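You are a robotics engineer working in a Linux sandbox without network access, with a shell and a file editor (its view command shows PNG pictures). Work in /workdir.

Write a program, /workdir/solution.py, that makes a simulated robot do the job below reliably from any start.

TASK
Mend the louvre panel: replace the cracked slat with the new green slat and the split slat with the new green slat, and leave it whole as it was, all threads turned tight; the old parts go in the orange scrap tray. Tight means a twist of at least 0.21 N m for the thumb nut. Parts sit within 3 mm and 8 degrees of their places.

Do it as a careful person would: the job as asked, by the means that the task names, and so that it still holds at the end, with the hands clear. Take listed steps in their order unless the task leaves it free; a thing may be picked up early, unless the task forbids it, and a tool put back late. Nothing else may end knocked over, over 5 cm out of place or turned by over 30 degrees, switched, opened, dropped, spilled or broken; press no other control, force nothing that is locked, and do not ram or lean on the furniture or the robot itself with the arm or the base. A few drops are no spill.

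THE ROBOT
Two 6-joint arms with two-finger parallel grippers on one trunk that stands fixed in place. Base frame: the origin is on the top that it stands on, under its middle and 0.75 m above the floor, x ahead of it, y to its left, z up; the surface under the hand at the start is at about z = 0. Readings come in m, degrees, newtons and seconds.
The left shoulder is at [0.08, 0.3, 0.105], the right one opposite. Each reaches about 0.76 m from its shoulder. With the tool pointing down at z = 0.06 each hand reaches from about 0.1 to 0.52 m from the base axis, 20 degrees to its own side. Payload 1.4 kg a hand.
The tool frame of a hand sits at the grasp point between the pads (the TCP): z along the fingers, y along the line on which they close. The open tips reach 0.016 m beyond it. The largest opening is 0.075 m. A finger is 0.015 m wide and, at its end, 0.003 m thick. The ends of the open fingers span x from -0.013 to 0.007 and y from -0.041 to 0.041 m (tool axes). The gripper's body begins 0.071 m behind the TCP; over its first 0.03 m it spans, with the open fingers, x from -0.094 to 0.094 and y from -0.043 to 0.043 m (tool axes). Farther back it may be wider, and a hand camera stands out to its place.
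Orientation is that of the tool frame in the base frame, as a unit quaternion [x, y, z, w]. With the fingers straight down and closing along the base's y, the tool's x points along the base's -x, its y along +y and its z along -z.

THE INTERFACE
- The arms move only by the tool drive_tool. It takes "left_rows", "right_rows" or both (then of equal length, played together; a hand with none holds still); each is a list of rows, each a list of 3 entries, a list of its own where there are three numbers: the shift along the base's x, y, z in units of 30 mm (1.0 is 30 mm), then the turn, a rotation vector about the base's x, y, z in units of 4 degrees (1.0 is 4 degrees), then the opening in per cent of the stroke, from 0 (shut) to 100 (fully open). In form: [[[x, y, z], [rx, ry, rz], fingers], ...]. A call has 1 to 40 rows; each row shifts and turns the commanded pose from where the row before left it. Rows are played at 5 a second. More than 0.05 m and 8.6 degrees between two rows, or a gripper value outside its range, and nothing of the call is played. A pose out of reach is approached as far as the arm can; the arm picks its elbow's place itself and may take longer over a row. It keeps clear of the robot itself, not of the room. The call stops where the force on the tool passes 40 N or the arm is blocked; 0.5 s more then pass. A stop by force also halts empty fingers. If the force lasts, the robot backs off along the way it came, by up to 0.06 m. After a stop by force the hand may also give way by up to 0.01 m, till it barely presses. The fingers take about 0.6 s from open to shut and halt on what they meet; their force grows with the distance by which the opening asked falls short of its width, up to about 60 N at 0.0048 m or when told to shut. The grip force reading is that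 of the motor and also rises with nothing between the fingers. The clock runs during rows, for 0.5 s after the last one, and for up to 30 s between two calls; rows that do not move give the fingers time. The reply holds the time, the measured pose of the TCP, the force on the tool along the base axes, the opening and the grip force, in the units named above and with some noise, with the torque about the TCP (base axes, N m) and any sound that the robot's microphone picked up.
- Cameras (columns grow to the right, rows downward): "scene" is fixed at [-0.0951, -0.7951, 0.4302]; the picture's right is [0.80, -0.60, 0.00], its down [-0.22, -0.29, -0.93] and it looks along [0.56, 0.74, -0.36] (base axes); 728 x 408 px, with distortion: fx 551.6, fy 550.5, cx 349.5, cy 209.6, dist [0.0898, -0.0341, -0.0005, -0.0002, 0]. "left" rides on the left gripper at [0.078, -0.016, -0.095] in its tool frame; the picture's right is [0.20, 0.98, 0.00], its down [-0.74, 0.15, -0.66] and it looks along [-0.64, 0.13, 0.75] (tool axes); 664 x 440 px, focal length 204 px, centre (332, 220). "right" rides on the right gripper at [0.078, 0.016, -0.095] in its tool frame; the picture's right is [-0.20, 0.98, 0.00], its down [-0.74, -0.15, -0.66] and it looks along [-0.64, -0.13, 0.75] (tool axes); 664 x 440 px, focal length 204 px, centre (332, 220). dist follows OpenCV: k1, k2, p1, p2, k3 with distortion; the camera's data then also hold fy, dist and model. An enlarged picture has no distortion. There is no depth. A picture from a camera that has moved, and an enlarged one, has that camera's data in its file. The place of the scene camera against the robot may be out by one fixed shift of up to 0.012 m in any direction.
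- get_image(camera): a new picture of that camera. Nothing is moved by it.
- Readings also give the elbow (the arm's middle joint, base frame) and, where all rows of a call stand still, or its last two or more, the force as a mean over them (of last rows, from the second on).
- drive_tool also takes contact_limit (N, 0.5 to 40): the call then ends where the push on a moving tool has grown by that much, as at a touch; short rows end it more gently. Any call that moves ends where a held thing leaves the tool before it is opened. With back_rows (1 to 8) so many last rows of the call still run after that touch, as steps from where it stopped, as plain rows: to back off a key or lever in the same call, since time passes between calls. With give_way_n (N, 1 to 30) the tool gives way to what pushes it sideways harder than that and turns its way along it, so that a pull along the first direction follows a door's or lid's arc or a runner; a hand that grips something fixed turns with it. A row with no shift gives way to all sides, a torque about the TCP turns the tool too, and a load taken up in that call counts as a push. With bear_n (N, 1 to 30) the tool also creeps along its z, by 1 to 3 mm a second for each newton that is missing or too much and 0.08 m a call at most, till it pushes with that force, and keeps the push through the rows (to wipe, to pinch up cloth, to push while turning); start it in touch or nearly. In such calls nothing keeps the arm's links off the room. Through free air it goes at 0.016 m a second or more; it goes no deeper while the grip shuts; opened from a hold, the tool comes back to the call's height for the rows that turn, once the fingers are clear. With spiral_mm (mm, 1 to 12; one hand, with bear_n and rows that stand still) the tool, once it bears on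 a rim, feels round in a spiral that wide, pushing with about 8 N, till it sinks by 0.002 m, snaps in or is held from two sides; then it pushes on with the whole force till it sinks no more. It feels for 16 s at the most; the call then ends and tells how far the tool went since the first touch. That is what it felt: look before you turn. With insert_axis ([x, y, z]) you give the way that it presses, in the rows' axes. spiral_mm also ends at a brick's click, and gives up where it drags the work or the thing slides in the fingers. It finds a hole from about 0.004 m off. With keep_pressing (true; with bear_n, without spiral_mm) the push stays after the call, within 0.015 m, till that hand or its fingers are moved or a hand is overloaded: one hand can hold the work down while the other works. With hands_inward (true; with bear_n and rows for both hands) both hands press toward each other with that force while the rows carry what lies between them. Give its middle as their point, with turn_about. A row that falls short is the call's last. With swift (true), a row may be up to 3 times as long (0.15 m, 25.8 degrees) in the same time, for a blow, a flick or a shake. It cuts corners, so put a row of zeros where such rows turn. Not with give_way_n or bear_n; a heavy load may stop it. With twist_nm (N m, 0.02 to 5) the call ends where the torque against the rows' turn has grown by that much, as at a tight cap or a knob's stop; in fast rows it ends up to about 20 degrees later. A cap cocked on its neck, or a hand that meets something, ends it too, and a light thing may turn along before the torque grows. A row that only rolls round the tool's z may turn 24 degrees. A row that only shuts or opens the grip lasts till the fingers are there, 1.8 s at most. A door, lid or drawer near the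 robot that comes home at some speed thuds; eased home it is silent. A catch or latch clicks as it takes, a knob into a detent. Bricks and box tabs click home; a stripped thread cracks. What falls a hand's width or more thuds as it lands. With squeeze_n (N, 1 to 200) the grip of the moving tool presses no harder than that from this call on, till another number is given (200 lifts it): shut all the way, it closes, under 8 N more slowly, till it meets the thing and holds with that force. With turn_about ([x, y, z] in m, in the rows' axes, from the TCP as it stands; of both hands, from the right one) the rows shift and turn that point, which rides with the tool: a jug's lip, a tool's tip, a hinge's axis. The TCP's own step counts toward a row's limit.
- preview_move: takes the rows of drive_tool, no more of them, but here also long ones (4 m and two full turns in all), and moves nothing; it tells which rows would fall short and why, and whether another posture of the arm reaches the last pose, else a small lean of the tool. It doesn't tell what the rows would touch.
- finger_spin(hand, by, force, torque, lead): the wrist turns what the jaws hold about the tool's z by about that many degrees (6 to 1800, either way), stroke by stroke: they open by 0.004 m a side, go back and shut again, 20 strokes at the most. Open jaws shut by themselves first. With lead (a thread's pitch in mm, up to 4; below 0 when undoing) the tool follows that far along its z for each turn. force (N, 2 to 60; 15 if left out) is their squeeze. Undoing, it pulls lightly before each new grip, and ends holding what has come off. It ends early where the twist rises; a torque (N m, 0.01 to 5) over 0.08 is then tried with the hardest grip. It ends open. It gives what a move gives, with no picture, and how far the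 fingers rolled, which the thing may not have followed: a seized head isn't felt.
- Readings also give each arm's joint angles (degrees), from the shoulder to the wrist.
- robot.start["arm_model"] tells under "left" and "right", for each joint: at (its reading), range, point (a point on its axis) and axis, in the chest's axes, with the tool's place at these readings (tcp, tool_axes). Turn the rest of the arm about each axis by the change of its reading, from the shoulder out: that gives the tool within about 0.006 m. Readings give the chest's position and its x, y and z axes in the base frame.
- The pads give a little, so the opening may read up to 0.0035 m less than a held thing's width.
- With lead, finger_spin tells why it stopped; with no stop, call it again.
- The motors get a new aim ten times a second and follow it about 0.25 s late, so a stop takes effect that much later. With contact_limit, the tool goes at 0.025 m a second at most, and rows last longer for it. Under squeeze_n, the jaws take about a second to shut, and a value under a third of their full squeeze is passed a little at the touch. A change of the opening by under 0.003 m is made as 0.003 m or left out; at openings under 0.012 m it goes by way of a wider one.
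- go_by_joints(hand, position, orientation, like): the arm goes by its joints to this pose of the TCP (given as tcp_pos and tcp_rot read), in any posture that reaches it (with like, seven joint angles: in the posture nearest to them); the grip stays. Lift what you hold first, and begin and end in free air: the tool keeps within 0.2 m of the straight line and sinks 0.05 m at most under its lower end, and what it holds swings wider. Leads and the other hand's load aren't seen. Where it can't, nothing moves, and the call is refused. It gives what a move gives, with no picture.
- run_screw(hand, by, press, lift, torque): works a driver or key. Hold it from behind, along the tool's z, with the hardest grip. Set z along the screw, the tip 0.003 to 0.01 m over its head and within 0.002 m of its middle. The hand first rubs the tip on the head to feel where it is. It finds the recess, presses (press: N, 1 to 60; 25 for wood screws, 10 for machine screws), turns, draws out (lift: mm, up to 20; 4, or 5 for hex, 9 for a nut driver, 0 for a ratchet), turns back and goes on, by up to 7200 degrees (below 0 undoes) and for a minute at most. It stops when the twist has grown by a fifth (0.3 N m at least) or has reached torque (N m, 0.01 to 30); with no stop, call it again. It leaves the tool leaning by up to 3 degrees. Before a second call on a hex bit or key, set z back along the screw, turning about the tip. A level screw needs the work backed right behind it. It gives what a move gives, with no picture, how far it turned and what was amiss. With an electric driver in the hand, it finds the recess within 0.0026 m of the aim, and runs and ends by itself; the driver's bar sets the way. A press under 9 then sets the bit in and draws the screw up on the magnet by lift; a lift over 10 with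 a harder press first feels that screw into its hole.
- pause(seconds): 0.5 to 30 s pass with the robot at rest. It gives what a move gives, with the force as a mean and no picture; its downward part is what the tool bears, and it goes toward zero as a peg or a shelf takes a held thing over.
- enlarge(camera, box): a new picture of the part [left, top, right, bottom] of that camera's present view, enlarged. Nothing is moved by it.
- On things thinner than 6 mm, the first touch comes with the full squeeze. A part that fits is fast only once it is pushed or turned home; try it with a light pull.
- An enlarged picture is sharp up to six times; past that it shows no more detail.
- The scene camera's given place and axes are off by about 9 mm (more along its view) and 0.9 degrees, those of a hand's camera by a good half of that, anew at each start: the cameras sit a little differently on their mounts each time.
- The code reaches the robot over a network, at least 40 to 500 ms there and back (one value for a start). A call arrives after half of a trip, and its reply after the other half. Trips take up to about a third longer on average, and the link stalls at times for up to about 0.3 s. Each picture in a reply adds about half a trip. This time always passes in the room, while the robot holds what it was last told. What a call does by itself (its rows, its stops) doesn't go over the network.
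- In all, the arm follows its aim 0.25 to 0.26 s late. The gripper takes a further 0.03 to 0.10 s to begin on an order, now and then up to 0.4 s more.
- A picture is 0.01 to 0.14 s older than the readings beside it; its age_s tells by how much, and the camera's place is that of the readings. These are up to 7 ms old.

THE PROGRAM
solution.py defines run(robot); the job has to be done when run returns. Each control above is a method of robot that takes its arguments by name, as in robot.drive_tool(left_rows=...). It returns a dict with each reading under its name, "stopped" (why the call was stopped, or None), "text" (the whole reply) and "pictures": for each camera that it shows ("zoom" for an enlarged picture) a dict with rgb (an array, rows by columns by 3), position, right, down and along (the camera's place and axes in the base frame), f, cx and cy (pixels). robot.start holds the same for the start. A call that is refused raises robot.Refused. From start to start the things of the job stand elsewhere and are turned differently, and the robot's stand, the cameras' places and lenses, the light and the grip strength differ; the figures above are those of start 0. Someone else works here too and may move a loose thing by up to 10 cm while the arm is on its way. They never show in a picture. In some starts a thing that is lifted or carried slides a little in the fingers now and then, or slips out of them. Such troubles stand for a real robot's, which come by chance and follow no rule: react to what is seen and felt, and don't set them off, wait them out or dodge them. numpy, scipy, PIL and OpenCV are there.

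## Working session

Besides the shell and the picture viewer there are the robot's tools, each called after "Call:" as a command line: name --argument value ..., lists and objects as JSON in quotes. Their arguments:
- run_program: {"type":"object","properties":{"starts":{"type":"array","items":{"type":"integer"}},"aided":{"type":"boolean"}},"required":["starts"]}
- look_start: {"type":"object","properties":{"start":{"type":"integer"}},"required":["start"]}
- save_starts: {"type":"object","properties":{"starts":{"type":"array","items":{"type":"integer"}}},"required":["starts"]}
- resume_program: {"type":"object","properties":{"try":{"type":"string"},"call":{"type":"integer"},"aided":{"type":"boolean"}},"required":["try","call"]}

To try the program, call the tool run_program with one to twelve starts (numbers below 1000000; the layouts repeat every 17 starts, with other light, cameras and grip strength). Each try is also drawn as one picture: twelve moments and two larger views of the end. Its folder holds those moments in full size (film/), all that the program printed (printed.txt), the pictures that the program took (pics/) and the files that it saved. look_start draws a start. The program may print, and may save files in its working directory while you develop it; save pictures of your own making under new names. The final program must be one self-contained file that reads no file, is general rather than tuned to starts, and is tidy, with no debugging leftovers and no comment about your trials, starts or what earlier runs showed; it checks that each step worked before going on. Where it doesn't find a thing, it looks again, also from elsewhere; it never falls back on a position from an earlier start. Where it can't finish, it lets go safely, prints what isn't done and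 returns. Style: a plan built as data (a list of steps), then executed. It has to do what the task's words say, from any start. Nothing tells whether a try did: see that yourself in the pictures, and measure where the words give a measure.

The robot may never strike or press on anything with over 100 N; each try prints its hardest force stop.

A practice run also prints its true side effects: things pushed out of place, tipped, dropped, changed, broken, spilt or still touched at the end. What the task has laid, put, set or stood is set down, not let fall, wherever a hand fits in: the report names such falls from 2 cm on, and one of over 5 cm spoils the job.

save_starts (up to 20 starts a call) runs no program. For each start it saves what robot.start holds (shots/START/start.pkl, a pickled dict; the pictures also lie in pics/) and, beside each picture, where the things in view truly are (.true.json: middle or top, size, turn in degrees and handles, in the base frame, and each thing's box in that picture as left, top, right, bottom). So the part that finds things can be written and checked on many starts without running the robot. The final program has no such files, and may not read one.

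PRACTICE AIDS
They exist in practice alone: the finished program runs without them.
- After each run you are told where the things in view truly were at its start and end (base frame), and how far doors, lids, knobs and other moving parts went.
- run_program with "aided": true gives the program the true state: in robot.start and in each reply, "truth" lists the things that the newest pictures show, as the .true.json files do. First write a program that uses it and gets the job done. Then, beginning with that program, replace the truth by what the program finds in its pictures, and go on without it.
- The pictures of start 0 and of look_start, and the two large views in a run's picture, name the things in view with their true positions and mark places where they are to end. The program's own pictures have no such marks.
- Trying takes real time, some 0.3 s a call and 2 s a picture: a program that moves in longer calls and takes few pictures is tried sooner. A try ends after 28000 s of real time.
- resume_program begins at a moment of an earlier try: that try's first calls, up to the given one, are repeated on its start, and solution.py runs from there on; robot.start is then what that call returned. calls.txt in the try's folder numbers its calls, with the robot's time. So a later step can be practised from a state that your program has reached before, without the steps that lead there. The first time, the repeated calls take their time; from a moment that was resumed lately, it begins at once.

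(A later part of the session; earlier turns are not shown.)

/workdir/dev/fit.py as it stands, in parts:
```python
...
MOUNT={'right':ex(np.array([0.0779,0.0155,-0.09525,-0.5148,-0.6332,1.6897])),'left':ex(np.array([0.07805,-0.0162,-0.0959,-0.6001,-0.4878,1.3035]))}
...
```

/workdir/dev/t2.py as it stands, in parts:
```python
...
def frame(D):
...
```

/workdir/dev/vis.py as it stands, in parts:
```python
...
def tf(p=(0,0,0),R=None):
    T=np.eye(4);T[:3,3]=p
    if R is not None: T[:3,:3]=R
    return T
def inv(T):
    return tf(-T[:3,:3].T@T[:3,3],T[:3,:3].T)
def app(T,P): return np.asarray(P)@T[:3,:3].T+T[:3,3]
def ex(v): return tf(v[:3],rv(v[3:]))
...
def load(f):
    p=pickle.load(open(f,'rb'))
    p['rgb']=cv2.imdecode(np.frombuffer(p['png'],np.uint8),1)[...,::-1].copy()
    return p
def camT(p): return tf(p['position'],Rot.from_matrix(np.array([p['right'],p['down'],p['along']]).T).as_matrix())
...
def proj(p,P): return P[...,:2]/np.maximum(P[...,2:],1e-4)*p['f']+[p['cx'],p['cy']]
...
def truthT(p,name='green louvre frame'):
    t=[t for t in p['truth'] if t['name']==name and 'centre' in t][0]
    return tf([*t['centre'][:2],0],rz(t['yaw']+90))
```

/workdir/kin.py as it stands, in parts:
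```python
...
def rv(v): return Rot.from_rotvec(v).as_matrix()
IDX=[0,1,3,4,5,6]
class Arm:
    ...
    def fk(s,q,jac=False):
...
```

```bash
cd /workdir; cat > dev/t3.py <<'EOF'
import sys,time; sys.path.insert(0,'dev'); sys.path.insert(0,'.')
from fit import *
from kin import Arm,IDX
from scipy.optimize import least_squares
D,use=pickle.load(open('tmp/fits2.pkl','rb'))
for run in (5,0):
    U=[d for d in use if d[0]==run]
    arm=Arm(pickle.load(open(f'shots/{run}/start.pkl','rb')),'right')
    M=MOUNT['right']
    def grav(q):
        T,J,P=arm.fk(q,True)
        # crude link masses
        coms=[((P[1]+P[2])/2,1.0,1),((P[2]+P[3])/2,1.0,2),((P[3]+P[4])/2,.4,3),((P[4]+P[5])/2,.4,4),(app(T,[0,0,-.1]),.7,5)]
        tau=np.zeros(6)
        for c,m,l in coms:
            for j in range(l+1): tau[j]+=J[3:,j]@np.cross(c-P[j],[0,0,-9.8*m])
        return tau
    for mode in (0,1,2):
        def model(x,p):
            q=np.radians(p['read']['right_joint angles'])[IDX]
            dq=x[:6].copy()
            if mode>=1: dq+=grav(q)*x[15:21]
            if mode>=2: dq+=x[21:27]*np.sin(q)+x[27:33]*np.cos(q)
            return arm.fk(q+dq)@inv(arm.fk(q))@camT(p)@inv(M)@tf(x[6:9])@M@ex(np.r_[0,0,0,x[9:12]])
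        def res(x):
            out=[]
            for r,k,C,E,p in U:
                F=truthT(p)@tf((-.0055,0,0))@tf((x[12],x[13],0),rv([0,0,x[14]]))
                W=model(x,p)@inv(M);Wt=F@inv(C)@inv(M)
                out.append(np.r_[(W-Wt)[:3,3]*1000,np.degrees(Rot.from_matrix(W[:3,:3]@Wt[:3,:3].T).as_rotvec())*4])
            return np.r_[np.ravel(out),x[:6]/.05,x[6:9]/.005,x[9:12]/.008,x[12:14]/.0005,x[14]/.005,x[15:21]/.02,x[21:]/.02]
        s=least_squares(res,np.zeros(33),x_scale=.01);x=s.x;r=s.fun[:len(U)*6].reshape(-1,6)
        print(run,mode,'rms',r.std(0)/[1,1,1,4,4,4],'\n  dq',np.degrees(x[:6]).round(2),'cam',(x[6:9]*1000).round(1),np.degrees(x[9:12]).round(2),'F',x[12:15],'sag',np.degrees(x[15:21]).round(2),np.degrees(x[21:]).round(1))
        if mode==1: print((r/[1,1,1,4,4,4]).round(1))
EOF
python3 dev/t3.py
```

```text
5 0 rms [0.6162 0.9045 0.4976 0.2176 0.1114 0.1234] 
  dq [ 0.89  0.26 -0.07  0.14  2.02 -0.77] cam [1.8 7.  3.7] [-0.19  0.19 -0.02] F [-0.0003 -0.0003  0.0021] sag [0. 0. 0. 0. 0. 0.] [0. 0. 0. 0. 0. 0. 0. 0. 0. 0. 0. 0.]
5 1 rms [0.5522 0.8476 0.3839 0.201  0.1008 0.1193] 
  dq [ 0.89  0.4  -1.06  0.33  2.07 -0.81] cam [1.6 7.1 4.2] [-0.29  0.23  0.01] F [-0.0002 -0.0003  0.0031] sag [ 0.   -0.01  0.17  0.22 -0.45  0.77] [0. 0. 0. 0. 0. 0. 0. 0. 0. 0. 0. 0.]
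[[ 0.4 -0.5 -0.2 -0.2 -0.   0.1]
 [ 0.3  0.4 -0.1 -0.1  0.   0.1]
 [ 0.5  0.2 -0.3 -0.1 -0.   0.1]
 [ 0.3 -0.   0.2  0.1  0.   0.1]
 [-0.2  0.   0.3  0.2 -0.  -0. ]
 [ 0.  -1.2 -0.5  0.   0.  -0.1]
 [ 0.6 -1.6 -0.3 -0.   0.  -0.1]
 [-0.1  0.2 -0.4 -0.  -0.1  0.1]
 [-0.2 -0.   0.4 -0.1 -0.2  0.2]
 [-0.4  0.2  0.2 -0.1  0.1  0.2]
 [-0.2  0.3  0.1 -0.   0.1  0.1]
 [-0.2  0.1  0.6  0.3  0.2 -0.1]
 [-0.1 -0.6  1.   0.5  0.1 -0.1]
 [ 0.8 -0.8 -0.   0.1  0.  -0.1]
 [-0.8  1.1 -0.2  0.1  0.1  0.1]
 [-0.6 -0.6  0.3  0.1 -0.  -0.2]
 [-0.7 -0.9 -0.5 -0.3 -0.  -0.2]
 [-0.4  0.6 -0.4 -0.3  0.1  0.1]
 [-1.   1.9  0.3 -0.   0.2  0. ]
 [-0.   1.7  0.8  0.3  0.1  0.1]
 [ 0.7 -0.5  0.1 -0.   0.1 -0.2]
 [-0.  -1.5 -0.  -0.4  0.1 -0.1]
 [ 1.2  0.4  0.  -0.   0.1  0. ]
 [-0.8  0.1 -0.   0.   0.3 -0.2]]
5 2 rms [0.4767 0.7498 0.3881 0.1932 0.1044 0.1209] 
  dq [ 0.8   0.62 -0.56 -0.38  0.94 -0.88] cam [1.8 7.  3.4] [-0.24  0.22  0.  ] F [-0.0001 -0.0002  0.0027] sag [ 0.   -0.03  0.17  0.48 -0.24  0.24] [-0.2  0.  -0.4  0.6  1.1 -0.1  0.2 -0.   0.1 -0.1  0.2  0.1]
0 0 rms [0.7653 0.979  0.5371 0.1599 0.1955 0.1318] 
  dq [-0.77  0.34  0.19  0.48 -1.03 -1.11] cam [-7.3  1.8  4.1] [ 0.05  0.06 -0.05] F [-0.0013 -0.0002 -0.007 ] sag [0. 0. 0. 0. 0. 0.] [0. 0. 0. 0. 0. 0. 0. 0. 0. 0. 0. 0.]
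0 1 rms [0.7673 0.939  0.4431 0.1617 0.1435 0.1306] 
  dq [-0.76  0.46 -1.01  0.64 -1.02 -1.13] cam [-7.4  1.7  4.4] [-0.04  0.06 -0.05] F [-0.0011 -0.0002 -0.006 ] sag [ 0.   -0.01  0.22  0.33 -0.39  0.58] [0. 0. 0. 0. 0. 0. 0. 0. 0. 0. 0. 0.]
[[-0.7  0.2 -0.4 -0.2  0.   0.1]
 [-0.4  0.4  0.  -0.  -0.   0.1]
 [ 0.2 -0.   0.1  0.1 -0.  -0. ]
 [ 0.   1.3  0.3  0.1  0.1  0.1]
 [-0.5  0.4  0.2  0.2  0.  -0. ]
 [-0.2 -1.  -0.4  0.1 -0.  -0.1]
 [ 0.2 -1.3 -0.7  0.1 -0.2 -0.2]
 [-0.6  0.1 -0.1  0.  -0.3  0.1]
 [-0.7  0.4  0.3 -0.  -0.2  0.2]
 [-0.6 -0.3 -0.   0.  -0.1  0.2]
 [-0.3  0.5  0.3 -0.2  0.1  0.1]
 [-1.   0.9  0.7  0.1 -0.1  0.1]
 [-0.6 -0.2  0.8  0.3  0.1 -0.1]
 [ 0.4 -0.6 -0.2  0.1  0.  -0.1]
 [-0.7  1.2  0.1  0.1 -0.2  0. ]
 [ 2.9  0.4 -0.4  0.   0.4  0.2]
 [ 0.5 -1.7 -1.4  0.1  0.3  0.1]
 [-0.4 -1.8 -0.3 -0.2 -0.1 -0.3]
 [-1.2  1.2  0.1 -0.  -0.   0. ]
 [-0.6  1.   0.6  0.4 -0.   0.1]
 [ 0.2 -0.5 -0.3  0.  -0.  -0.1]
 [-0.3 -2.  -0.1 -0.4 -0.1 -0.1]
 [ 0.1  0.8 -0.2 -0.2  0.  -0.1]
 [-0.2 -0.6 -0.   0.1  0.2 -0.1]]
0 2 rms [0.731  0.6244 0.4523 0.1516 0.1328 0.1323] 
  dq [-0.5   0.66 -0.16  0.15 -1.79 -1.31] cam [-7.4  1.7  2.9] [-0.05  0.02 -0.08] F [-0.0006 -0.     -0.0051] sag [-0.    0.05  0.17  0.42 -0.26 -0.33] [-0.8 -0.7 -0.4  0.2  0.7 -0.1  0.1 -0.3  0.  -0.2  0.1  0.1]
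```

```bash
cd /workdir; cat > dev/t4.py <<'EOF'
import sys,time; sys.path.insert(0,'dev')
from fit import *
off={5:(1.7,7.05,3.9),0:(-7.35,1.75,4.2)}
for run in (5,0):
  rays=[]
  for k in (1,3,5,7):
    p=load(f'runs/004_start{run}/shot{k:03d}.pkl')
    M=tf(np.array(off[run])/1000)@MOUNT['right'];h=p['read']['right_opening']/2
    im=cv2.GaussianBlur(p['rgb'].astype('f4'),(0,0),1)
    sat=im.max(2)-im.min(2)
    for s in(-1,1):
        uv=proj(p,app(inv(M),[.007,s*(h+.001),.016]));u,v=uv.astype(int)
        w=12
        m=(sat[v-25:v+25,u-25:u+25]<(70 if run==5 else 45))
        n,lab=cv2.connectedComponents(m.astype('u1'));l=np.bincount(lab[-1][lab[-1]>0]).argmax()
        yy,xx=np.nonzero(lab==l);top=yy.min();sel=yy<top+7
        a=np.array([xx[sel].mean()+u-25+.5,yy[sel].mean()+v-25+.5])
        d=M[:3,:3]@np.r_[(a-[p['cx'],p['cy']])/p['f'],1];d/=np.linalg.norm(d)
        print(run,k,s,uv.round(1),a.round(1));rays.append((M[:3,3]-[0,s*h,0],d,s))
  A=[];b=[]
  for o,d,s in rays:
      Pn=np.eye(3)-np.outer(d,d);A.append(Pn@np.c_[np.eye(3),[0,s,0]]);b.append(Pn@o)
  x=np.linalg.lstsq(np.vstack(A),np.concatenate(b),rcond=None)[0];print(x*1000,(np.vstack(A)@x-np.concatenate(b)).std()*1000)
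EOF
python3 dev/t4.py
```

```text
5 1 -1 [ 82.  193.8] [ 78.5 206.1]
5 1 1 [468.8 127.5] [472.7 138.2]
5 3 -1 [140.6 183.8] [137.3 196. ]
5 3 1 [401.9 138.9] [405.3 149.4]
5 5 -1 [188.5 175.5] [185.3 188. ]
5 5 1 [349.7 147.9] [352.6 158.4]
5 7 -1 [233.1 167.9] [229.3 180.1]
5 7 1 [302.9 155.9] [306.  167.1]
[ 5.5764 -0.3185 14.2234  1.6197] 0.06412543808535001
0 1 -1 [ 87.3 153.7] [ 86.4 168.3]
0 1 1 [497.7  80. ] [498.1  57.5]
0 3 -1 [149.9 142.5] [148.8 157.3]
0 3 1 [425.9  92.9] [434.2 104.3]
0 5 -1 [200.7 133.4] [199.8 148.2]
0 5 1 [370.2 102.9] [377.7  80.5]
0 7 -1 [247.3 125. ] [247.2 139.2]
0 7 1 [321.2 111.7] [327.8 123.2]
[ 9.3944  1.0386 10.1971  0.7966] 1.5427404379624747
```

```bash
mkdir -p /workdir/src; cd /workdir; cat > src/a_geom.py <<'EOF'
import copy

import cv2
import numpy as np
from scipy.optimize import least_squares
from scipy.spatial import ConvexHull
from scipy.spatial.transform import Rotation

MM = 0.001


class Failed(Exception):
    """A step could not be done."""


# ---------------------------------------------------------------- rigid motions (4 x 4 matrices)

def from_twist(v):
    T = np.eye(4)
    T[:3, :3] = Rotation.from_rotvec(np.array(v[3:], float)).as_matrix()
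    T[:3, 3] = v[:3]
    return T


def to_twist(T):
    return np.r_[T[:3, 3], Rotation.from_matrix(T[:3, :3]).as_rotvec()]


def shift(x=0.0, y=0.0, z=0.0):
    return from_twist([x, y, z, 0, 0, 0])


def turn(x=0.0, y=0.0, z=0.0):
    """Rotation by a rotation vector in degrees."""
    return from_twist(np.r_[0, 0, 0, np.radians([x, y, z])])


def inv(T):
    out = np.eye(4)
    out[:3, :3] = T[:3, :3].T
    out[:3, 3] = -T[:3, :3].T @ T[:3, 3]
    return out


def apply(T, points):
    return np.asarray(points, float) @ T[:3, :3].T + T[:3, 3]


def gap(A, B):
    """Shift and rotation vector, along the base axes, that lead from pose A to pose B."""
    return np.r_[B[:3, 3] - A[:3, 3], Rotation.from_matrix(B[:3, :3] @ A[:3, :3].T).as_rotvec()]


def advance(T, step):
    """Pose T after a shift and a turn about its own origin, both along the base axes."""
    out = from_twist(np.r_[0, 0, 0, step[3:]]) @ T
    out[:3, 3] = T[:3, 3] + step[:3]
    return out


def heading(T):
    return np.degrees(np.arctan2(T[1, 0], T[0, 0]))


def tilt(T):
    return np.degrees(np.arccos(np.clip(T[2, 2], -1, 1)))


def flat(x, y, yaw=0.0, z=0.0):
    return shift(x, y, z) @ turn(z=yaw)


def at_height(T, z):
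    return shift(z=z - T[2, 3]) @ T


DOWN = turn(y=180)


# ---------------------------------------------------------------- convex solids

PLAIN, GREEN, BRASS, HAND = range(4)


class Solid:
    """A convex solid: corners, face planes, and edges as (corner, corner, face, face, smooth)."""

    def __init__(self, corners, normals, offsets, edges, colour):
        self.corners, self.normals, self.offsets = corners, normals, offsets
        self.edges, self.colour = edges, colour

    def moved(self, T):
        out = copy.copy(self)
        out.corners = apply(T, self.corners)
        out.normals = self.normals @ T[:3, :3].T
        out.offsets = self.offsets + out.normals @ T[:3, 3]
        return out


def moved(solids, T):
    return [s.moved(T) for s in solids]


def prism(outline, z, colour, smooth=False):
    """An anticlockwise outline drawn out between the heights z."""
    outline = np.array(outline, float)
    n = len(outline)
    corners = np.vstack([np.c_[outline, np.full(n, h)] for h in sorted(z)])
    along = np.roll(outline, -1, 0) - outline
    sides = np.c_[along[:, 1], -along[:, 0], np.zeros(n)] / np.linalg.norm(along, axis=1)[:, None]
    normals = np.vstack([sides, [0, 0, -1], [0, 0, 1]])
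    offsets = (normals * corners[[*range(n), 0, n]]).sum(1)
    edges = []
    for i in range(n):
        j = (i + 1) % n
        edges += [(i, j, i, n, False), (n + i, n + j, i, n + 1, False), (j, n + j, i, j, smooth)]
    return Solid(corners, normals, offsets, edges, colour)


def box(x, y, z, colour=GREEN):
    (x0, x1), (y0, y1) = sorted(x), sorted(y)
    return prism([(x0, y0), (x1, y0), (x1, y1), (x0, y1)], z, colour)


def cylinder(x, y, radius, z, colour=BRASS, sides=12):
    a = np.arange(sides) * 2 * np.pi / sides
    radius = radius * 2 / (1 + np.cos(np.pi / sides))
    return prism(np.c_[x + radius * np.cos(a), y + radius * np.sin(a)], z, colour, smooth=True)


def hull(points, colour=HAND):
    points = np.array(points, float)
    planes = np.unique(ConvexHull(points).equations.round(9), axis=0)
    return Solid(points, planes[:, :3], -planes[:, 3], [], colour)


def cast(solids, eye, rays):
    """For each ray: the depth of the first solid it meets, its index (or -1) and the normal there."""
    depth = np.full(len(rays), 9.0)
    index = np.full(len(rays), -1)
    normal = np.zeros((len(rays), 3))
    for k, solid in enumerate(solids):
        slope = rays @ solid.normals.T
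        slope[np.abs(slope) < 1e-12] = 1e-12
        t = (solid.offsets - solid.normals @ eye) / slope
        entries = np.where(slope < 0, t, -1)
        enter, leave = entries.max(1), np.where(slope > 0, t, 9).min(1)
        hit = (0 < enter) & (enter < leave) & (enter < depth)
        depth[hit], index[hit], normal[hit] = enter[hit], k, solid.normals[entries[hit].argmax(1)]
    return depth, index, normal


EOF
cat > src/b_parts.py <<'EOF'
# ---------------------------------------------------------------- the parts
# Frame axes: x along the slats, y along the strips, z up from the table, origin between the studs.

STUD_X, STUD_TOP = 0.090, 0.049
RAIL_TOP, STRIP_TOP = 0.027, 0.037
DOWEL_Y = 0.135
SLAT_Y = [0.04 * (i - 2.5) for i in range(6)]
SLAT_Z, SLAT_LEAN = 0.021, 40.0
FINGER_END = 0.016


def both(a):
    return -a, a


def frame_solids():
    solids = []
    for s in both(1):
        solids += [box((s * 0.075, s * 0.105), both(0.15), (0, RAIL_TOP)),
                   box(both(0.075), (s * 0.124, s * 0.15), (0, STRIP_TOP))]
    return solids


def slat_solids():
    return [box(both(0.0735), both(0.003), both(0.0215)).moved(turn(x=SLAT_LEAN))]


def strip_solids():
    return [box(both(0.0145), both(0.148), (0, 0.01))]


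def nut_solids():
    return [cylinder(0, 0, 0.014, (0.006, 0.0137), sides=32)]


def hand_solids(opening):
    """Slightly oversized fingers and palm in the tool frame: what they hide is not measured."""
    sections = [((-0.011, 0.010), 0.005, 0.018), ((-0.060, 0.014), 0.016, -0.035), ((-0.090, 0.016), 0.032, -0.062)]
    fingers = [hull([(x, s * (opening / 2 + y), z) for xs, thick, z in sections for x in xs for y in (-0.0015, thick)])
               for s in both(1)]
    return fingers + [hull([(x, y, z) for x in (-0.09, 0.022) for y in both(0.075) for z in (-0.058, -0.2)])]


EOF
cat > src/c_vision.py <<'EOF'
# ---------------------------------------------------------------- pictures

class View:
    """A picture of a hand camera, with the readings of its arm."""

    def __init__(self, picture, arm):
        self.arm = arm
        self.image = cv2.GaussianBlur(np.asarray(picture["rgb"], np.float32), (0, 0), 0.7)
        self.size = np.array(self.image.shape[1::-1])
        self.f, self.centre = picture["f"], np.array([picture["cx"], picture["cy"]])
        self.read = camera_pose(picture) @ inv(arm.given_mount)
        self.joints, self.opening = arm.joints, arm.opening

    @property
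    def tool(self):
        return self.arm.true_pose(self.read, self.joints)

    @property
    def camera(self):
        return self.tool @ self.arm.mount

    def pixels(self, local):
        """Pixels of points that are given in the camera's frame."""
        return local[..., :2] / np.maximum(local[..., 2:], 1e-4) * self.f + self.centre

    def rays(self, pixels):
        return np.c_[(pixels - self.centre) / self.f, np.ones(len(pixels))]

    def inside(self, local, margin=4):
        pixels = self.pixels(local)
        return (local[:, 2] > 0.02) & (pixels > margin).all(1) & (pixels < self.size - margin).all(1)

    def sample(self, pixels):
        grid = np.float32(pixels - 0.5)
        return cv2.remap(self.image, grid, None, cv2.INTER_LINEAR, borderMode=cv2.BORDER_REPLICATE)

    def hand(self):
        return moved(hand_solids(self.opening), self.tool)

    def colours(self, points, screens=()):
        """The colours at a grid of points in the room, and which of them are in sight."""
        camera = self.camera
        local = apply(inv(camera), points)
        seen = self.inside(local.reshape(-1, 3))
        rays = points.reshape(-1, 3)[seen] - camera[:3, 3]
        seen[seen] = cast(self.hand() + list(screens), camera[:3, 3], rays)[0] > 0.995
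        return self.sample(self.pixels(local)), seen.reshape(points.shape[:-1])


def camera_pose(picture):
    T = shift(*picture["position"])
    T[:3, :3] = Rotation.from_matrix(np.c_[picture["right"], picture["down"], picture["along"]]).as_matrix()
    return T


def greenness(rgb):
    return (rgb[..., 1] - rgb[..., 0]) / (rgb[..., 1] + rgb[..., 0] + 20)


def is_green(rgb):
    return np.clip(greenness(rgb) / 0.1, -1, 1)


# ---------------------------------------------------------------- coarse search in a view from above

def search(view, tell, patches, height, yaws=(0,), around=(0.3, 0.0), reach=0.5, cell=0.003, count=1):
    """The best places [(score, pose)] of a flat pattern at a height.

    tell(colours) is +1 on the thing's colour and -1 elsewhere. The pattern is a list of
    (half length in x, half length in y, expected value), each painted over the one before.
    """
    radius = int(np.hypot(*patches[0][:2]) / cell) + 1
    steps = np.arange(-int(reach / cell) - radius, int(reach / cell) + radius + 1) * cell
    x, y = np.meshgrid(around[0] + steps, around[1] + steps, indexing="ij")
    colours, seen = view.colours(np.dstack([x, y, np.full_like(x, height)]))
    plan = np.float32(tell(colours) * seen)
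    u, v = np.mgrid[-radius:radius + 1, -radius:radius + 1] * cell
    scores = []
    for yaw in np.radians(yaws):
        a, b = u * np.cos(yaw) + v * np.sin(yaw), v * np.cos(yaw) - u * np.sin(yaw)
        pattern = np.zeros(u.shape, np.float32)
        for half_x, half_y, value in patches:
            pattern[(np.abs(a) <= half_x) & (np.abs(b) <= half_y)] = value
        for side in (pattern > 0, pattern < 0):
            pattern[side] /= 2 * side.sum()
        scores.append(cv2.matchTemplate(plan, pattern, cv2.TM_CCORR))
    best, best_yaw = np.max(scores, 0), np.argmax(scores, 0)
    x, y = x[radius:-radius, radius:-radius], y[radius:-radius, radius:-radius]
    found = []
    for _ in range(count):
        k = np.unravel_index(best.argmax(), best.shape)
        found.append((float(best[k]), flat(x[k], y[k], yaws[best_yaw[k]])))
        best[np.hypot(x - x[k], y - y[k]) < 0.03] = -1
    return found


# ---------------------------------------------------------------- fitting a model to the edges in pictures

def model_edges(view, solids, others, pose):
    """Points on the visible edges of a model, their pixels and normals, and the side that is green."""
    to_camera = inv(view.camera) @ pose
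    eye = inv(to_camera)[:3, 3]
    points, tangents, owners = [], [], []
    for k, solid in enumerate(solids):
        faces_eye = solid.normals @ eye > solid.offsets
        for a, b, f, g, smooth in solid.edges:
            if faces_eye[f] != faces_eye[g] or (faces_eye[f] and not smooth):
                start, along = solid.corners[a], solid.corners[b] - solid.corners[a]
                length = np.linalg.norm(along) / np.linalg.norm(start + along / 2 - eye) * view.f
                n = int(np.clip(round(length / 5), 1, 150))
                points.append(start + (np.arange(n)[:, None] + 0.5) / n * along)
                tangents += [along] * n
                owners += [k] * n
    points, tangents, owners = np.vstack(points), np.array(tangents), np.array(owners)
    keep = view.inside(apply(to_camera, points))
    points, tangents, owners = points[keep], tangents[keep] @ to_camera[:3, :3].T, owners[keep]
    local = apply(to_camera, points)
    pixels = view.pixels(local)
    along = tangents[:, :2] * local[:, 2:] - local[:, :2] * tangents[:, 2:]
    normals = along[:, ::-1] * [1, -1] / (np.linalg.norm(along, axis=1)[:, None] + 1e-12)

    scene = solids + moved(view.hand() + list(others), inv(pose))
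    colours = np.array([s.colour for s in scene] + [PLAIN])
    (depth_a, hit_a, face_a), (depth_b, hit_b, face_b) = [
        cast(scene, eye, view.rays(pixels + 0.8 * s * normals) @ to_camera[:3, :3]) for s in both(1)]
    slack = 1.5 * MM + 4 * local[:, 2] / view.f
    keep = ((hit_a == owners) | (hit_b == owners)) & (np.minimum(depth_a, depth_b) > local[:, 2] - slack)
    keep &= (colours[hit_a] != HAND) & (colours[hit_b] != HAND)
    keep &= (np.abs(depth_a - depth_b) > slack) | ((face_a * face_b).sum(1) < 0.85) | (colours[hit_a] != colours[hit_b])
    green_side = (colours[hit_b] == GREEN).astype(int) - (colours[hit_a] == GREEN)
    return points[keep], pixels[keep], normals[keep], green_side[keep]


def picture_edges(view, pixels, normals, green_side, reach):
    """Offsets and strengths of the three clearest edges across each model edge point."""
    steps = np.arange(-reach - 1.5, reach + 1.51, 0.5)
    across = pixels[:, None] + steps[None, :, None] * normals[:, None]
    along = (normals[:, ::-1] * [-1, 1])[:, None]
    profile = np.mean([view.sample(across + a * along) for a in (-1.5, 0, 1.5)], 0)
    slope = np.linalg.norm(profile[:, 2:] - profile[:, :-2], axis=2)
    before, here, after = slope[:, :-2], slope[:, 1:-1], slope[:, 2:]
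    peak = (here > before) & (here >= after)
    offsets = steps[2:-2] + peak * 0.25 * (after - before) / (np.abs(2 * here - before - after) + 1e-6)
    contrast = here / np.sqrt(profile[:, 2:-2].mean(2) + 10)
    green = np.pad(greenness(profile), ((0, 0), (2, 2)), mode="edge")
    agrees = np.clip((green[:, 8:] - green[:, :-8]) * green_side[:, None] / 0.2, 0, 1)
    strength = peak * np.clip((contrast - 0.2) / 0.8, 0, 1) * np.where(green_side[:, None] != 0, agrees, 0.6)
    order = np.argsort(-strength - 1e-4 * here * peak, axis=1)[:, :3]
    return np.take_along_axis(offsets, order, 1), np.take_along_axis(strength, order, 1)


def fit(views, solids, guess, spread, others=(), reaches=(6, 3, 1.5)):
    """The pose of a model that fits the views, and the share of its edges that is found there.

    spread: how far the pose may lie from the guess, along and about its own axes (mm, degrees).
    reaches: how far edges are looked for in each round (mm).
    """
    prior = np.diag(np.r_[np.array(spread[:3]) * MM, np.radians(spread[3:])] ** -2.0)
    pose, share = guess, 0.0
    for reach_mm in reaches:
        measured = []
        for view in views:
            points, pixels, normals, green_side = model_edges(view, solids, others, pose)
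            keep = (green_side != 0) | (reach_mm < 5) | (np.count_nonzero(green_side) < 30)
            if keep.sum() >= 8:
                points, pixels, normals, green_side = points[keep], pixels[keep], normals[keep], green_side[keep]
                to_camera = inv(view.camera)
                reach = max(2.5, round(reach_mm * MM * view.f / np.median(apply(to_camera @ pose, points)[:, 2])))
                measured.append((view, to_camera, reach, points, pixels, normals,
                                 *picture_edges(view, pixels, normals, green_side, reach)))
        if not measured:
            return pose, 0.0
        for narrowing in np.geomspace(0.7, 0.15, 6):
            H, b, found = prior.copy(), -prior @ to_twist(inv(guess) @ pose), []
            for view, to_camera, reach, points, pixels, normals, offsets, strengths in measured:
                sigma = max(reach * narrowing, 0.6)
                local = apply(to_camera @ pose, points)
                misses = offsets - ((view.pixels(local) - pixels) * normals).sum(1)[:, None]
                weights = strengths / (1 + (misses / sigma) ** 2) ** 2
                pick = np.arange(len(points)), weights.argmax(1)
                pull = np.c_[normals, -(normals * local[:, :2]).sum(1) / local[:, 2]] * view.f / local[:, 2:]
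                pull = pull @ (to_camera @ pose)[:3, :3]
                J = np.c_[pull, np.cross(points, pull)]
                weight = weights[pick] / max(sigma, 1.5) ** 2
                H += J.T @ (J * weight[:, None])
                b += J.T @ (weight * misses[pick])
                near = np.abs(misses[pick]) < np.maximum(1.0, 0.5 * MM * view.f / local[:, 2])
                found.append(near & (strengths[pick] > 0.1))
            pose = pose @ from_twist(np.linalg.solve(H, b))
        share = float(np.concatenate(found).mean())
    return pose, share


EOF
cat > src/d_arm.py <<'EOF'
# ---------------------------------------------------------------- an arm

JOINTS = [0, 1, 3, 4, 5, 6]
STROKE = 0.075
TIP_MARK = (0.0060, 0.0016, 0.0145)


class Arm:
    """One arm. Poses given to it and by it are true ones: its calibration corrects the readings."""

    def __init__(self, robot, side):
        self.robot, self.side = robot, side
        start = robot.start
        model, chest = start["arm_model"][side], np.array(start["chest position"])
        self.model_joints = np.radians(model["at"])[JOINTS]
        self.limits = np.radians(model["range"])[JOINTS]
        self.pivots = np.array(model["point"])[JOINTS] + chest
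        self.axes = np.array(model["axis"])[JOINTS]
        self.model_tool = shift(*(np.array(model["tcp"]) + chest))
        self.model_tool[:3, :3] = Rotation.from_matrix(np.transpose(model["tool_axes"])).as_matrix()
        self.note(start)
        self.given_mount = self.mount = inv(self.read) @ camera_pose(start["pictures"][side])
        self.errors = np.zeros(12)
        self.fingers = 100.0

    def note(self, reply):
        side = self.side
        self.read = shift(*reply[side + "_tcp_pos"])
        self.read[:3, :3] = Rotation.from_quat(reply[side + "_tcp_rot"]).as_matrix()
        self.joints = np.radians(reply[side + "_joint angles"])[JOINTS]
        self.opening = reply[side + "_opening"]
        self.force = np.array(reply.get(side + "_mean force", reply[side + "_ft_force"]))
        return reply

    # kinematics

    def forward(self, joints):
        """The tool's pose and the Jacobian at these joint angles."""
        T, pivots, axes = np.eye(4), [], []
        turns = Rotation.from_rotvec(self.axes * (joints - self.model_joints)[:, None]).as_matrix()
        for pivot, axis, R in zip(self.pivots, self.axes, turns):
            pivots.append(apply(T, pivot))
            axes.append(T[:3, :3] @ axis)
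            T = T @ np.r_[np.c_[R, pivot - R @ pivot], [[0, 0, 0, 1]]]
        T = T @ self.model_tool
        return T, np.c_[np.cross(axes, T[:3, 3] - pivots), axes].T

    def solve(self, goal):
        """Joint angles for a pose, and how far they fall short of it."""
        joints, scale = self.joints.copy(), np.repeat([1, 0.2], 3)
        for _ in range(60):
            T, J = self.forward(joints)
            miss, J = gap(T, goal) * scale, J * scale[:, None]
            if np.linalg.norm(miss) < 0.2 * MM:
                break
            step = np.linalg.solve(J.T @ J + 1e-4 * np.eye(6), J.T @ miss)
            joints = np.clip(joints + step * min(1, 0.3 / np.abs(step).max()), *self.limits.T)
        return joints, np.linalg.norm(miss)

    def correction(self, joints):
        """The motion from the read pose to the true one: each joint has an offset and a slope."""
        true_joints = joints + self.errors[:6] + self.errors[6:] * (joints - self.model_joints)
        return self.forward(true_joints)[0] @ inv(self.forward(joints)[0])

    def true_pose(self, read, joints):
        return self.correction(joints) @ read

    def read_pose(self, true):
        read = true
        for _ in range(2):
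            read = inv(self.correction(self.solve(read)[0])) @ true
        return read

    @property
    def tool(self):
        return self.true_pose(self.read, self.joints)

    def reaches(self, goal):
        joints, miss = self.solve(self.read_pose(goal))
        return miss < MM and np.abs(joints[:, None] - self.limits).min() > np.radians(1.5)

    # motion

    def drive(self, steps, **options):
        rows = [[list(s[:3] / 0.03), list(np.degrees(s[3:]) / 4), self.fingers] for s in steps]
        return self.note(self.robot.drive_tool(**{self.side + "_rows": rows}, **options))

    def head_for(self, read_goal, pace, gain=1.0, **options):
        step = gap(self.read, read_goal) * gain
        n = max(np.linalg.norm(step[:3]) / pace, np.linalg.norm(step[3:]) / np.radians(6), 1)
        n = min(int(np.ceil(n)), 39)
        return self.drive([step / n] * n + [np.zeros(6)], **options)

    def move(self, goal, within=3 * MM, pace=0.02):
        """Go straight to a pose through free air and settle there."""
        read_goal = self.read_pose(goal)
        for attempt in range(3 if within > MM else 7):
            reply = self.head_for(read_goal, pace, 1.0 if attempt < 2 else 0.6)
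            if reply["stopped"]:
                raise Failed(f"the {self.side} arm was stopped on its way: {reply['stopped']}")
            miss = gap(self.read, read_goal)
            if max(np.linalg.norm(miss[:3]), 0.12 * np.linalg.norm(miss[3:])) < within:
                break

    def feel_to(self, goal, limit=4.0, pace=2 * MM):
        """Go slowly toward a pose; tell whether something was touched on the way."""
        return bool(self.head_for(self.read_pose(goal), pace, contact_limit=limit)["stopped"])

    def set_fingers(self, opening, **options):
        self.fingers = float(np.clip(100 * opening / STROKE, 0, 100))
        self.drive([np.zeros(6)] * 3, **options)

    # seeing

    def look(self):
        view = View(self.robot.get_image(camera=self.side)["pictures"][self.side], self)
        self.read, self.plain_view = view.read, view
        return view

    def zoom(self, points, margin=12):
        """An enlarged picture of these points in the room."""
        plain = self.plain_view
        pixels = plain.pixels(apply(inv(self.tool @ self.mount), points))
        low, high = pixels.min(0) - margin, pixels.max(0) + margin
        half = plain.size / 2 * np.clip(((high - low) / plain.size).max(), 1 / 6, 1)
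        middle = np.clip((low + high) / 2, half, plain.size - half)
        window = [int(round(v)) for v in (*(middle - half), *(middle + half))]
        return View(self.robot.enlarge(camera=self.side, box=window)["pictures"]["zoom"], self)

    def tip_marks(self, opening):
        x, y, z = TIP_MARK
        return np.array([(x, s * (opening / 2 + y), z) for s in both(1)])

    def find_tips(self, view):
        """Pixels of the two fingertips against the bare table."""
        marks = apply(inv(self.mount), self.tip_marks(view.opening))
        image = view.image
        warmth = image[..., 0] - image[..., 2]
        tips = []
        for pixel, scale in zip(view.pixels(marks), view.f / marks[:, 2]):
            half = int(0.014 * scale)
            u, v = np.maximum(pixel.astype(int) - half, 0)
            window = warmth[v:v + 2 * half, u:u + 2 * half]
            table, finger = np.median(window[:4]), np.percentile(window, 2)
            dark = window < (table + finger) / 2
            labels = cv2.connectedComponents(np.uint8(dark))[1]
            rim = labels[-1][labels[-1] > 0]
            if table - finger < 25 or not len(rim):
                return None
            rows, columns = np.nonzero(labels == np.bincount(rim).argmax())
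            top = rows < rows.min() + 1.4 * MM * scale
            tips.append((u + columns[top].mean() + 0.5, v + rows[top].mean() + 0.5))
        return np.array(tips)

    def calibrate_mount(self):
        """Find where the camera sits on the hand from the fingertips at two openings."""
        self.look()
        sightings = []
        for opening in (0.03, STROKE):
            self.set_fingers(opening)
            view = self.zoom(apply(self.tool, self.tip_marks(STROKE)), margin=30)
            tips = self.find_tips(view)
            if tips is None:
                return False
            sightings.append((view, tips))

        def mount(x):
            return shift(*x[:3]) @ self.given_mount @ from_twist(np.r_[0, 0, 0, x[3:]])

        def misses(x):
            seen = [view.pixels(apply(inv(mount(x)), self.tip_marks(view.opening))) - tips for view, tips in sightings]
            return np.r_[np.ravel(seen), x[:3] / 0.006, x[3:] / np.radians(0.3)]

        result = least_squares(misses, np.zeros(6), x_scale=0.01)
        if np.abs(result.fun[:8]).max() > 2.0:
            return False
        self.mount = mount(result.x)
        return True

    def calibrate_joints(self, sightings):
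        """Find the joint errors from [(view, pose of one still, level thing in that view's camera)]."""
        first = sightings[0][0].camera @ sightings[0][1]
        spread = np.radians(np.repeat([2.5, 0.5], 6))

        def misses(x):
            self.errors = x[3:]
            thing = flat(x[0], x[1], np.degrees(x[2]))
            out = [gap(view.tool, thing @ inv(seen) @ inv(self.mount)) for view, seen in sightings]
            return np.r_[np.ravel(out / np.repeat([0.8 * MM, np.radians(0.2)], 3)), x[3:] / spread]

        start = np.r_[first[:2, 3], np.radians(heading(first)), self.errors]
        result = least_squares(misses, start, x_scale=0.01, loss="soft_l1", f_scale=1.5)
        misfit = np.sqrt(np.mean(misses(result.x) ** 2))
        return flat(*result.x[:2], np.degrees(result.x[2])), misfit


EOF
cat > dev/hooks.py <<'EOF'
import pickle, time
np.set_printoptions(precision=4,suppress=True,linewidth=170)
DEV={'n':0,'truth':None,'calls':0}
class Spy:
    def __init__(s,robot):
        s._r=robot; s.start=robot.start; s.Refused=robot.Refused; DEV['truth']=robot.start.get('truth')
    def __getattr__(s,k):
        f=getattr(s._r,k)
        def g(**a):
            r=f(**a); DEV['calls']+=1
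            if r.get('truth'): DEV['truth']=r['truth']
            if 'clock' in r: DEV['clock']=r['clock']
            skip=('left_','right_','clock','chest','taken','right joints','left joints')
            ls=[l for l in r['text'].split('\n') if not l.startswith(skip) and 'f, cx and cy' not in l and l.strip()]
            if ls: print('   #%d %s %s'%(DEV['calls'],k,' | '.join(ls)[:500]))
            if k in('get_image','enlarge'): DEV['rgb']=list(r['pictures'].values())[0]['rgb']
            DEV['last']=r
            return r
        return g
_vinit=View.__init__
def _vi(self,picture,arm):
    _vinit(self,picture,arm); self.n=DEV['calls']; self.truth=DEV['truth']
    d=dict(png=cv2.imencode('.png',np.asarray(picture['rgb'])[...,::-1])[1].tobytes(),pic={k:v for k,v in picture.items() if k!='rgb'},side=arm.side,joints=arm.joints,opening=arm.opening,errors=arm.errors,mount=arm.mount,given=arm.given_mount,truth=DEV['truth'])
    pickle.dump(d,open('v%04d.pkl'%self.n,'wb'))
View.__init__=_vi
def fmt(T):
    t=to_twist(T); return '[%.1f %.1f %.1f | %.2f %.2f %.2f]'%(*(t[:3]*1000),*np.degrees(t[3:]))
def fmt6(t): return '[%.1f %.1f %.1f | %.2f %.2f %.2f]'%(*(t[:3]*1000),*np.degrees(t[3:]))
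def truth(name):
    return [(t['centre'],t['yaw'],t['tilt']) for t in (DEV['truth'] or []) if name in t['name'] and 'centre' in t]
def overlay(view,solids,pose,others=(),sc=2):
    im=cv2.resize(np.uint8(view.image),None,fx=sc,fy=sc,interpolation=cv2.INTER_CUBIC)
    _,px,_,g=model_edges(view,solids,others,pose)
    for (u,v),s in zip(px*sc,g): cv2.circle(im,(int(u),int(v)),1,(255,255,255) if s else (255,0,255),-1)
    return im
_fit=fit
def fit(views,solids,guess,spread,others=(),**k):
    pose,share=_fit(views,solids,guess,spread,others,**k)
    if DEV.get('quiet'): return pose,share
    print('   fit',[v.n for v in views],len(solids),fmt(pose),'moved',fmt(inv(guess)@pose),'%.2f'%share)
    for v in views:
        DEV['n']+=1
        cv2.imwrite('f%04d_%03d.jpg'%(v.n,DEV['n']),overlay(v,solids,pose,others)[...,::-1],[1,85])
    return pose,share
EOF
cat > dev/e2.py <<'EOF'
def whole():
    S=frame_solids()
    for y in SLAT_Y: S+=moved(slat_solids(),shift(0,y,SLAT_Z))
    for s in both(1): S+=moved(strip_solids(),shift(s*STUD_X,0,RAIL_TOP))+moved(nut_solids(),shift(s*STUD_X,0,STRIP_TOP))
    return S
def calibrate(a):
    a.move(flat(.28,-.17,0,.16)@DOWN)
    v=a.look()
    (sc,F),=search(v,is_green,[(.125,.17,-1),(.105,.15,1),(.075,.124,0)],STRIP_TOP,np.arange(-40,41,4),(.33,-.17),.15)
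    print(sc,fmt(F))
    F,q=fit([v],whole(),F,(20,20,20,5,5,5),reaches=(15,8,3,1.5))
    S=[(v,inv(v.camera)@F)]
    a.move(F@flat(-.10,-.19,0,.10)@DOWN)
    print('mount',a.calibrate_mount(),fmt6(gap(a.given_mount,a.mount)))
    F,m=a.calibrate_joints(S)
    for p,yaw,roll in (((-.09,-.02,.11),-20,0),((-.08,0,.11),90,0),((.07,0,.10),80,0),((.07,0,.10),0,0),((0,.10,.12),0,35),((0,-.06,.12),0,35),((-.04,.08,.14),0,0)):
        a.move(F@flat(p[0],p[1],yaw,p[2])@turn(x=roll)@DOWN,within=.01)
        v=a.look(); G,q=fit([v],whole(),F,(10,10,10,3,3,3),reaches=(10,5,3,1.5))
        S.append((v,inv(v.camera)@G)); F,m=a.calibrate_joints(S); print(fmt(F),m,np.degrees(a.errors).round(2))
    print(truth('strip'))
    return F
def run(robot):
    robot=Spy(robot); a=Arm(robot,'right')
    F=calibrate(a)
    for s in (-1,):
        a.set_fingers(.04)
        N=F@shift(s*STUD_X,0,0)
        a.move(N@shift(z=.085)@DOWN,within=.001)
        v=a.look(); F,q=fit([v],whole(),F,(3,3,3,1,1,1))
        N=F@shift(s*STUD_X,0,0)
        z=a.zoom(apply(N,[(-.02,-.02,.04),(.02,.02,.04)]))
        fit([z],nut_solids(),N@shift(z=STRIP_TOP),(3,3,3,.1,.1,.1),others=moved(whole()[:-1] if s>0 else [x for i,x in enumerate(whole()) if x.colour!=BRASS],F))
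        a.move(N@shift(z=.0595)@DOWN,within=.0007,pace=.005)
        v=a.look(); F,q=fit([v],whole(),F,(3,3,3,1,1,1)); print('tool',fmt(inv(F)@a.tool@inv(DOWN)))
        z=a.zoom(apply(N,[(-.02,-.02,.04),(.02,.02,.04)]))
        print('call',DEV['calls'])
        print('STATE',repr((a.errors.tolist(),a.mount.tolist(),a.given_mount.tolist(),F.tolist())))
        for i in range(3):
            r=a.note(robot.finger_spin(hand='right',by=-360,force=25,lead=-1.0)); print(r['text'])
            v=a.look(); F,q=fit([v],whole(),F,(5,5,3,1,1,5)); print('tool',fmt(inv(F)@a.tool@inv(DOWN)),truth('nut'),truth('frame'))
            z=a.zoom(apply(N,[(-.02,-.02,.04),(.02,.02,.04)]))
EOF
cat src/[a-d]_*.py dev/hooks.py dev/e2.py > solution.py
```

```text
(no output)
```

Call:
run_program --starts '[5]' --aided true

```text
start 5: the program ran to its end; ended at 261 s after 47 calls; force stops 0; side effects: none; picture: runs/005_start5/film.png
truly, at the start (base frame, m): green louvre frame middle [0.33, -0.169, 0.025], turned -99.0 degrees; green slat middle [0.341, -0.07, 0.021], turned -99.0 degrees; green slat middle [0.33, 0.225, 0.03], turned -91.0 degrees; green slat middle [0.328, -0.149, 0.021], turned -99.0 degrees; green slat middle [0.321, -0.188, 0.021], turned -99.0 degrees; green slat middle [0.329, 0.163, 0.03], turned -91.0 degrees; green slat middle [0.308, -0.267, 0.021], turned -99.0 degrees; cover strip middle [0.236, -0.154, 0.032], turned -99.0 degrees; cover strip middle [0.413, -0.183, 0.032], turned -99.0 degrees; thumb nut middle [0.236, -0.154, 0.044], turned -99.0 degrees; thumb nut middle [0.413, -0.183, 0.044], turned -99.0 degrees; cracked slat middle [0.334, -0.109, 0.021], turned -99.0 degrees; split slat middle [0.315, -0.228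, 0.021], turned -99.0 degrees; orange scrap tray top [0.333, 0.362, 0.004], turned -88.0 degrees; orange scrap tray middle [0.333, 0.362, 0.015], turned -88.0 degrees; slat rest middle [0.33, 0.194, 0.012], turned -91.0 degrees
truly, at the end (base frame, m): green louvre frame middle [0.33, -0.172, 0.025], turned -98.0 degrees; green slat middle [0.339, -0.072, 0.021], turned -99.0 degrees; green slat middle [0.33, 0.225, 0.03], turned -91.0 degrees; green slat middle [0.328, -0.151, 0.021], turned -98.0 degrees; green slat middle [0.322, -0.191, 0.021], turned -98.0 degrees; green slat middle [0.329, 0.163, 0.03], turned -91.0 degrees; green slat middle [0.31, -0.27, 0.021], turned -99.0 degrees; cover strip middle [0.235, -0.158, 0.032], turned -98.0 degrees; cover strip middle [0.413, -0.184, 0.032], turned -98.0 degrees; thumb nut middle [0.235, -0.158, 0.047], turned -119.0 degrees; thumb nut middle [0.413, -0.184, 0.044], turned -98.0 degrees; cracked slat middle [0.333, -0.112, 0.021], turned -99.0 degrees; split slat middle [0.315, -0.23, 0.021], turned -99.0 degrees; orange scrap tray top [0.333, 0.362, 0.004], turned -88.0 degrees; orange scrap tray middle [0.333, 0.362, 0.015], turned -88.0 degrees; slat rest middle [0.33, 0.194, 0.012], turned -91.0 degrees

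fingers rolled: -360.0
strokes: 5
   fit [40] 14 [316.9 -174.2 0.7 | 0.66 0.12 -7.31] moved [-1.0 -2.3 0.3 | 0.09 0.06 1.04] 0.88
tool [-91.0 7.4 56.5 | -0.15 0.46 -4.12] [([0.235, -0.158, 0.045], -100.0, 0), ([0.413, -0.185, 0.044], -98.0, 0)] [([0.33, -0.172, 0.025], -98.0, 0)]
   #42 finger_spin fingers rolled: -360.0 | strokes: 4
clock: 182.9
left_tcp_pos: [0.3985, 0.2969, 0.1177]
left_tcp_rot: [0.0, 1.0, -0.002, -0.009]
left_ft_force: [-0.5, 0.3, -0.1]
left_mean force: [0.14, -0.01, -0.04]
left_torque: [0.02, 0.02, -0.01]
left_opening: 0.0749
left_grasp_force: 0.0
left_joint angles: [0.4, 25.8, 0.0, 74.6, 80.5, 89.8, 0.4]
left_elbow: [0.195, 0.299, 0.343]
right_tcp_pos: [0.2322, -0.1558, 0.0577]
right_tcp_rot: [0.151, 0.988, 0.018, -0.021]
right_ft_force: [0.0, -0.1, -0.4]
right_mean force: [0.34, 0.18, 0.18]
right_torque: [-0.04, 0.0, 0.03]
right_opening: 0.0745
right_grasp_force: 0.0
right_joint angles: [29.4, -1.7, 0.0, 122.3, 60.0, 86.8, 46.8]
right_elbow: [0.0708, -0.2941, 0.3688]
chest position: [0.0, -0.0, 0.1049]
chest axes: [[1.0, 0.0, 0.0], [0.0, 1.0, 0.0], [0.0, 0.0, 1.0]]
fingers rolled: -360.0
strokes: 4
   fit [43] 14 [316.4 -174.8 0.1 | 0.83 0.43 -7.21] moved [-0.4 -0.6 -0.5 | 0.15 0.32 0.10] 0.84
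tool [-92.1 7.9 52.0 | -0.03 0.63 -7.83] [([0.235, -0.159, 0.046], -101.0, 0), ([0.413, -0.185, 0.044], -98.0, 0)] [([0.329, -0.173, 0.025], -98.0, 0)]
   #45 finger_spin fingers rolled: -341.0 | strokes: 4
clock: 260.2
left_tcp_pos: [0.3985, 0.2969, 0.1177]
left_tcp_rot: [0.0, 1.0, -0.002, -0.009]
left_ft_force: [0.3, 0.1, 0.0]
left_mean force: [-0.1, 0.08, -0.11]
left_torque: [-0.04, 0.0, 0.01]
left_opening: 0.0749
left_grasp_force: 0.0
left_joint angles: [0.4, 25.8, 0.0, 74.6, 80.5, 89.8, 0.4]
left_elbow: [0.195, 0.299, 0.343]
right_tcp_pos: [0.2317, -0.1569, 0.0538]
right_tcp_rot: [0.954, -0.297, -0.025, -0.013]
right_ft_force: [-0.8, -0.2, 0.6]
right_mean force: [-0.05, 0.02, -0.16]
right_torque: [-0.01, 0.0, 0.02]
right_opening: 0.0749
right_grasp_force: 0.1
right_joint angles: [48.7, -10.4, 0.0, 129.9, 60.4, 86.8, -96.7]
right_elbow: [0.042, -0.321, 0.365]
chest position: [0.0, -0.0, 0.1049]
chest axes: [[1.0, 0.0, 0.0], [0.0, 1.0, 0.0], [0.0, 0.0, 1.0]]
fingers rolled: -341.0
strokes: 4
   fit [46] 14 [316.8 -175.0 -1.6 | -0.40 0.28 -6.61] moved [0.4 -0.2 -1.8 | -1.22 -0.22 0.59] 0.39
tool [-90.7 8.3 53.1 | 1.28 -1.80 154.47] [([0.235, -0.158, 0.047], -119.0, 0), ([0.413, -0.184, 0.044], -98.0, 0)] [([0.33, -0.172, 0.025], -98.0, 0)]
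```

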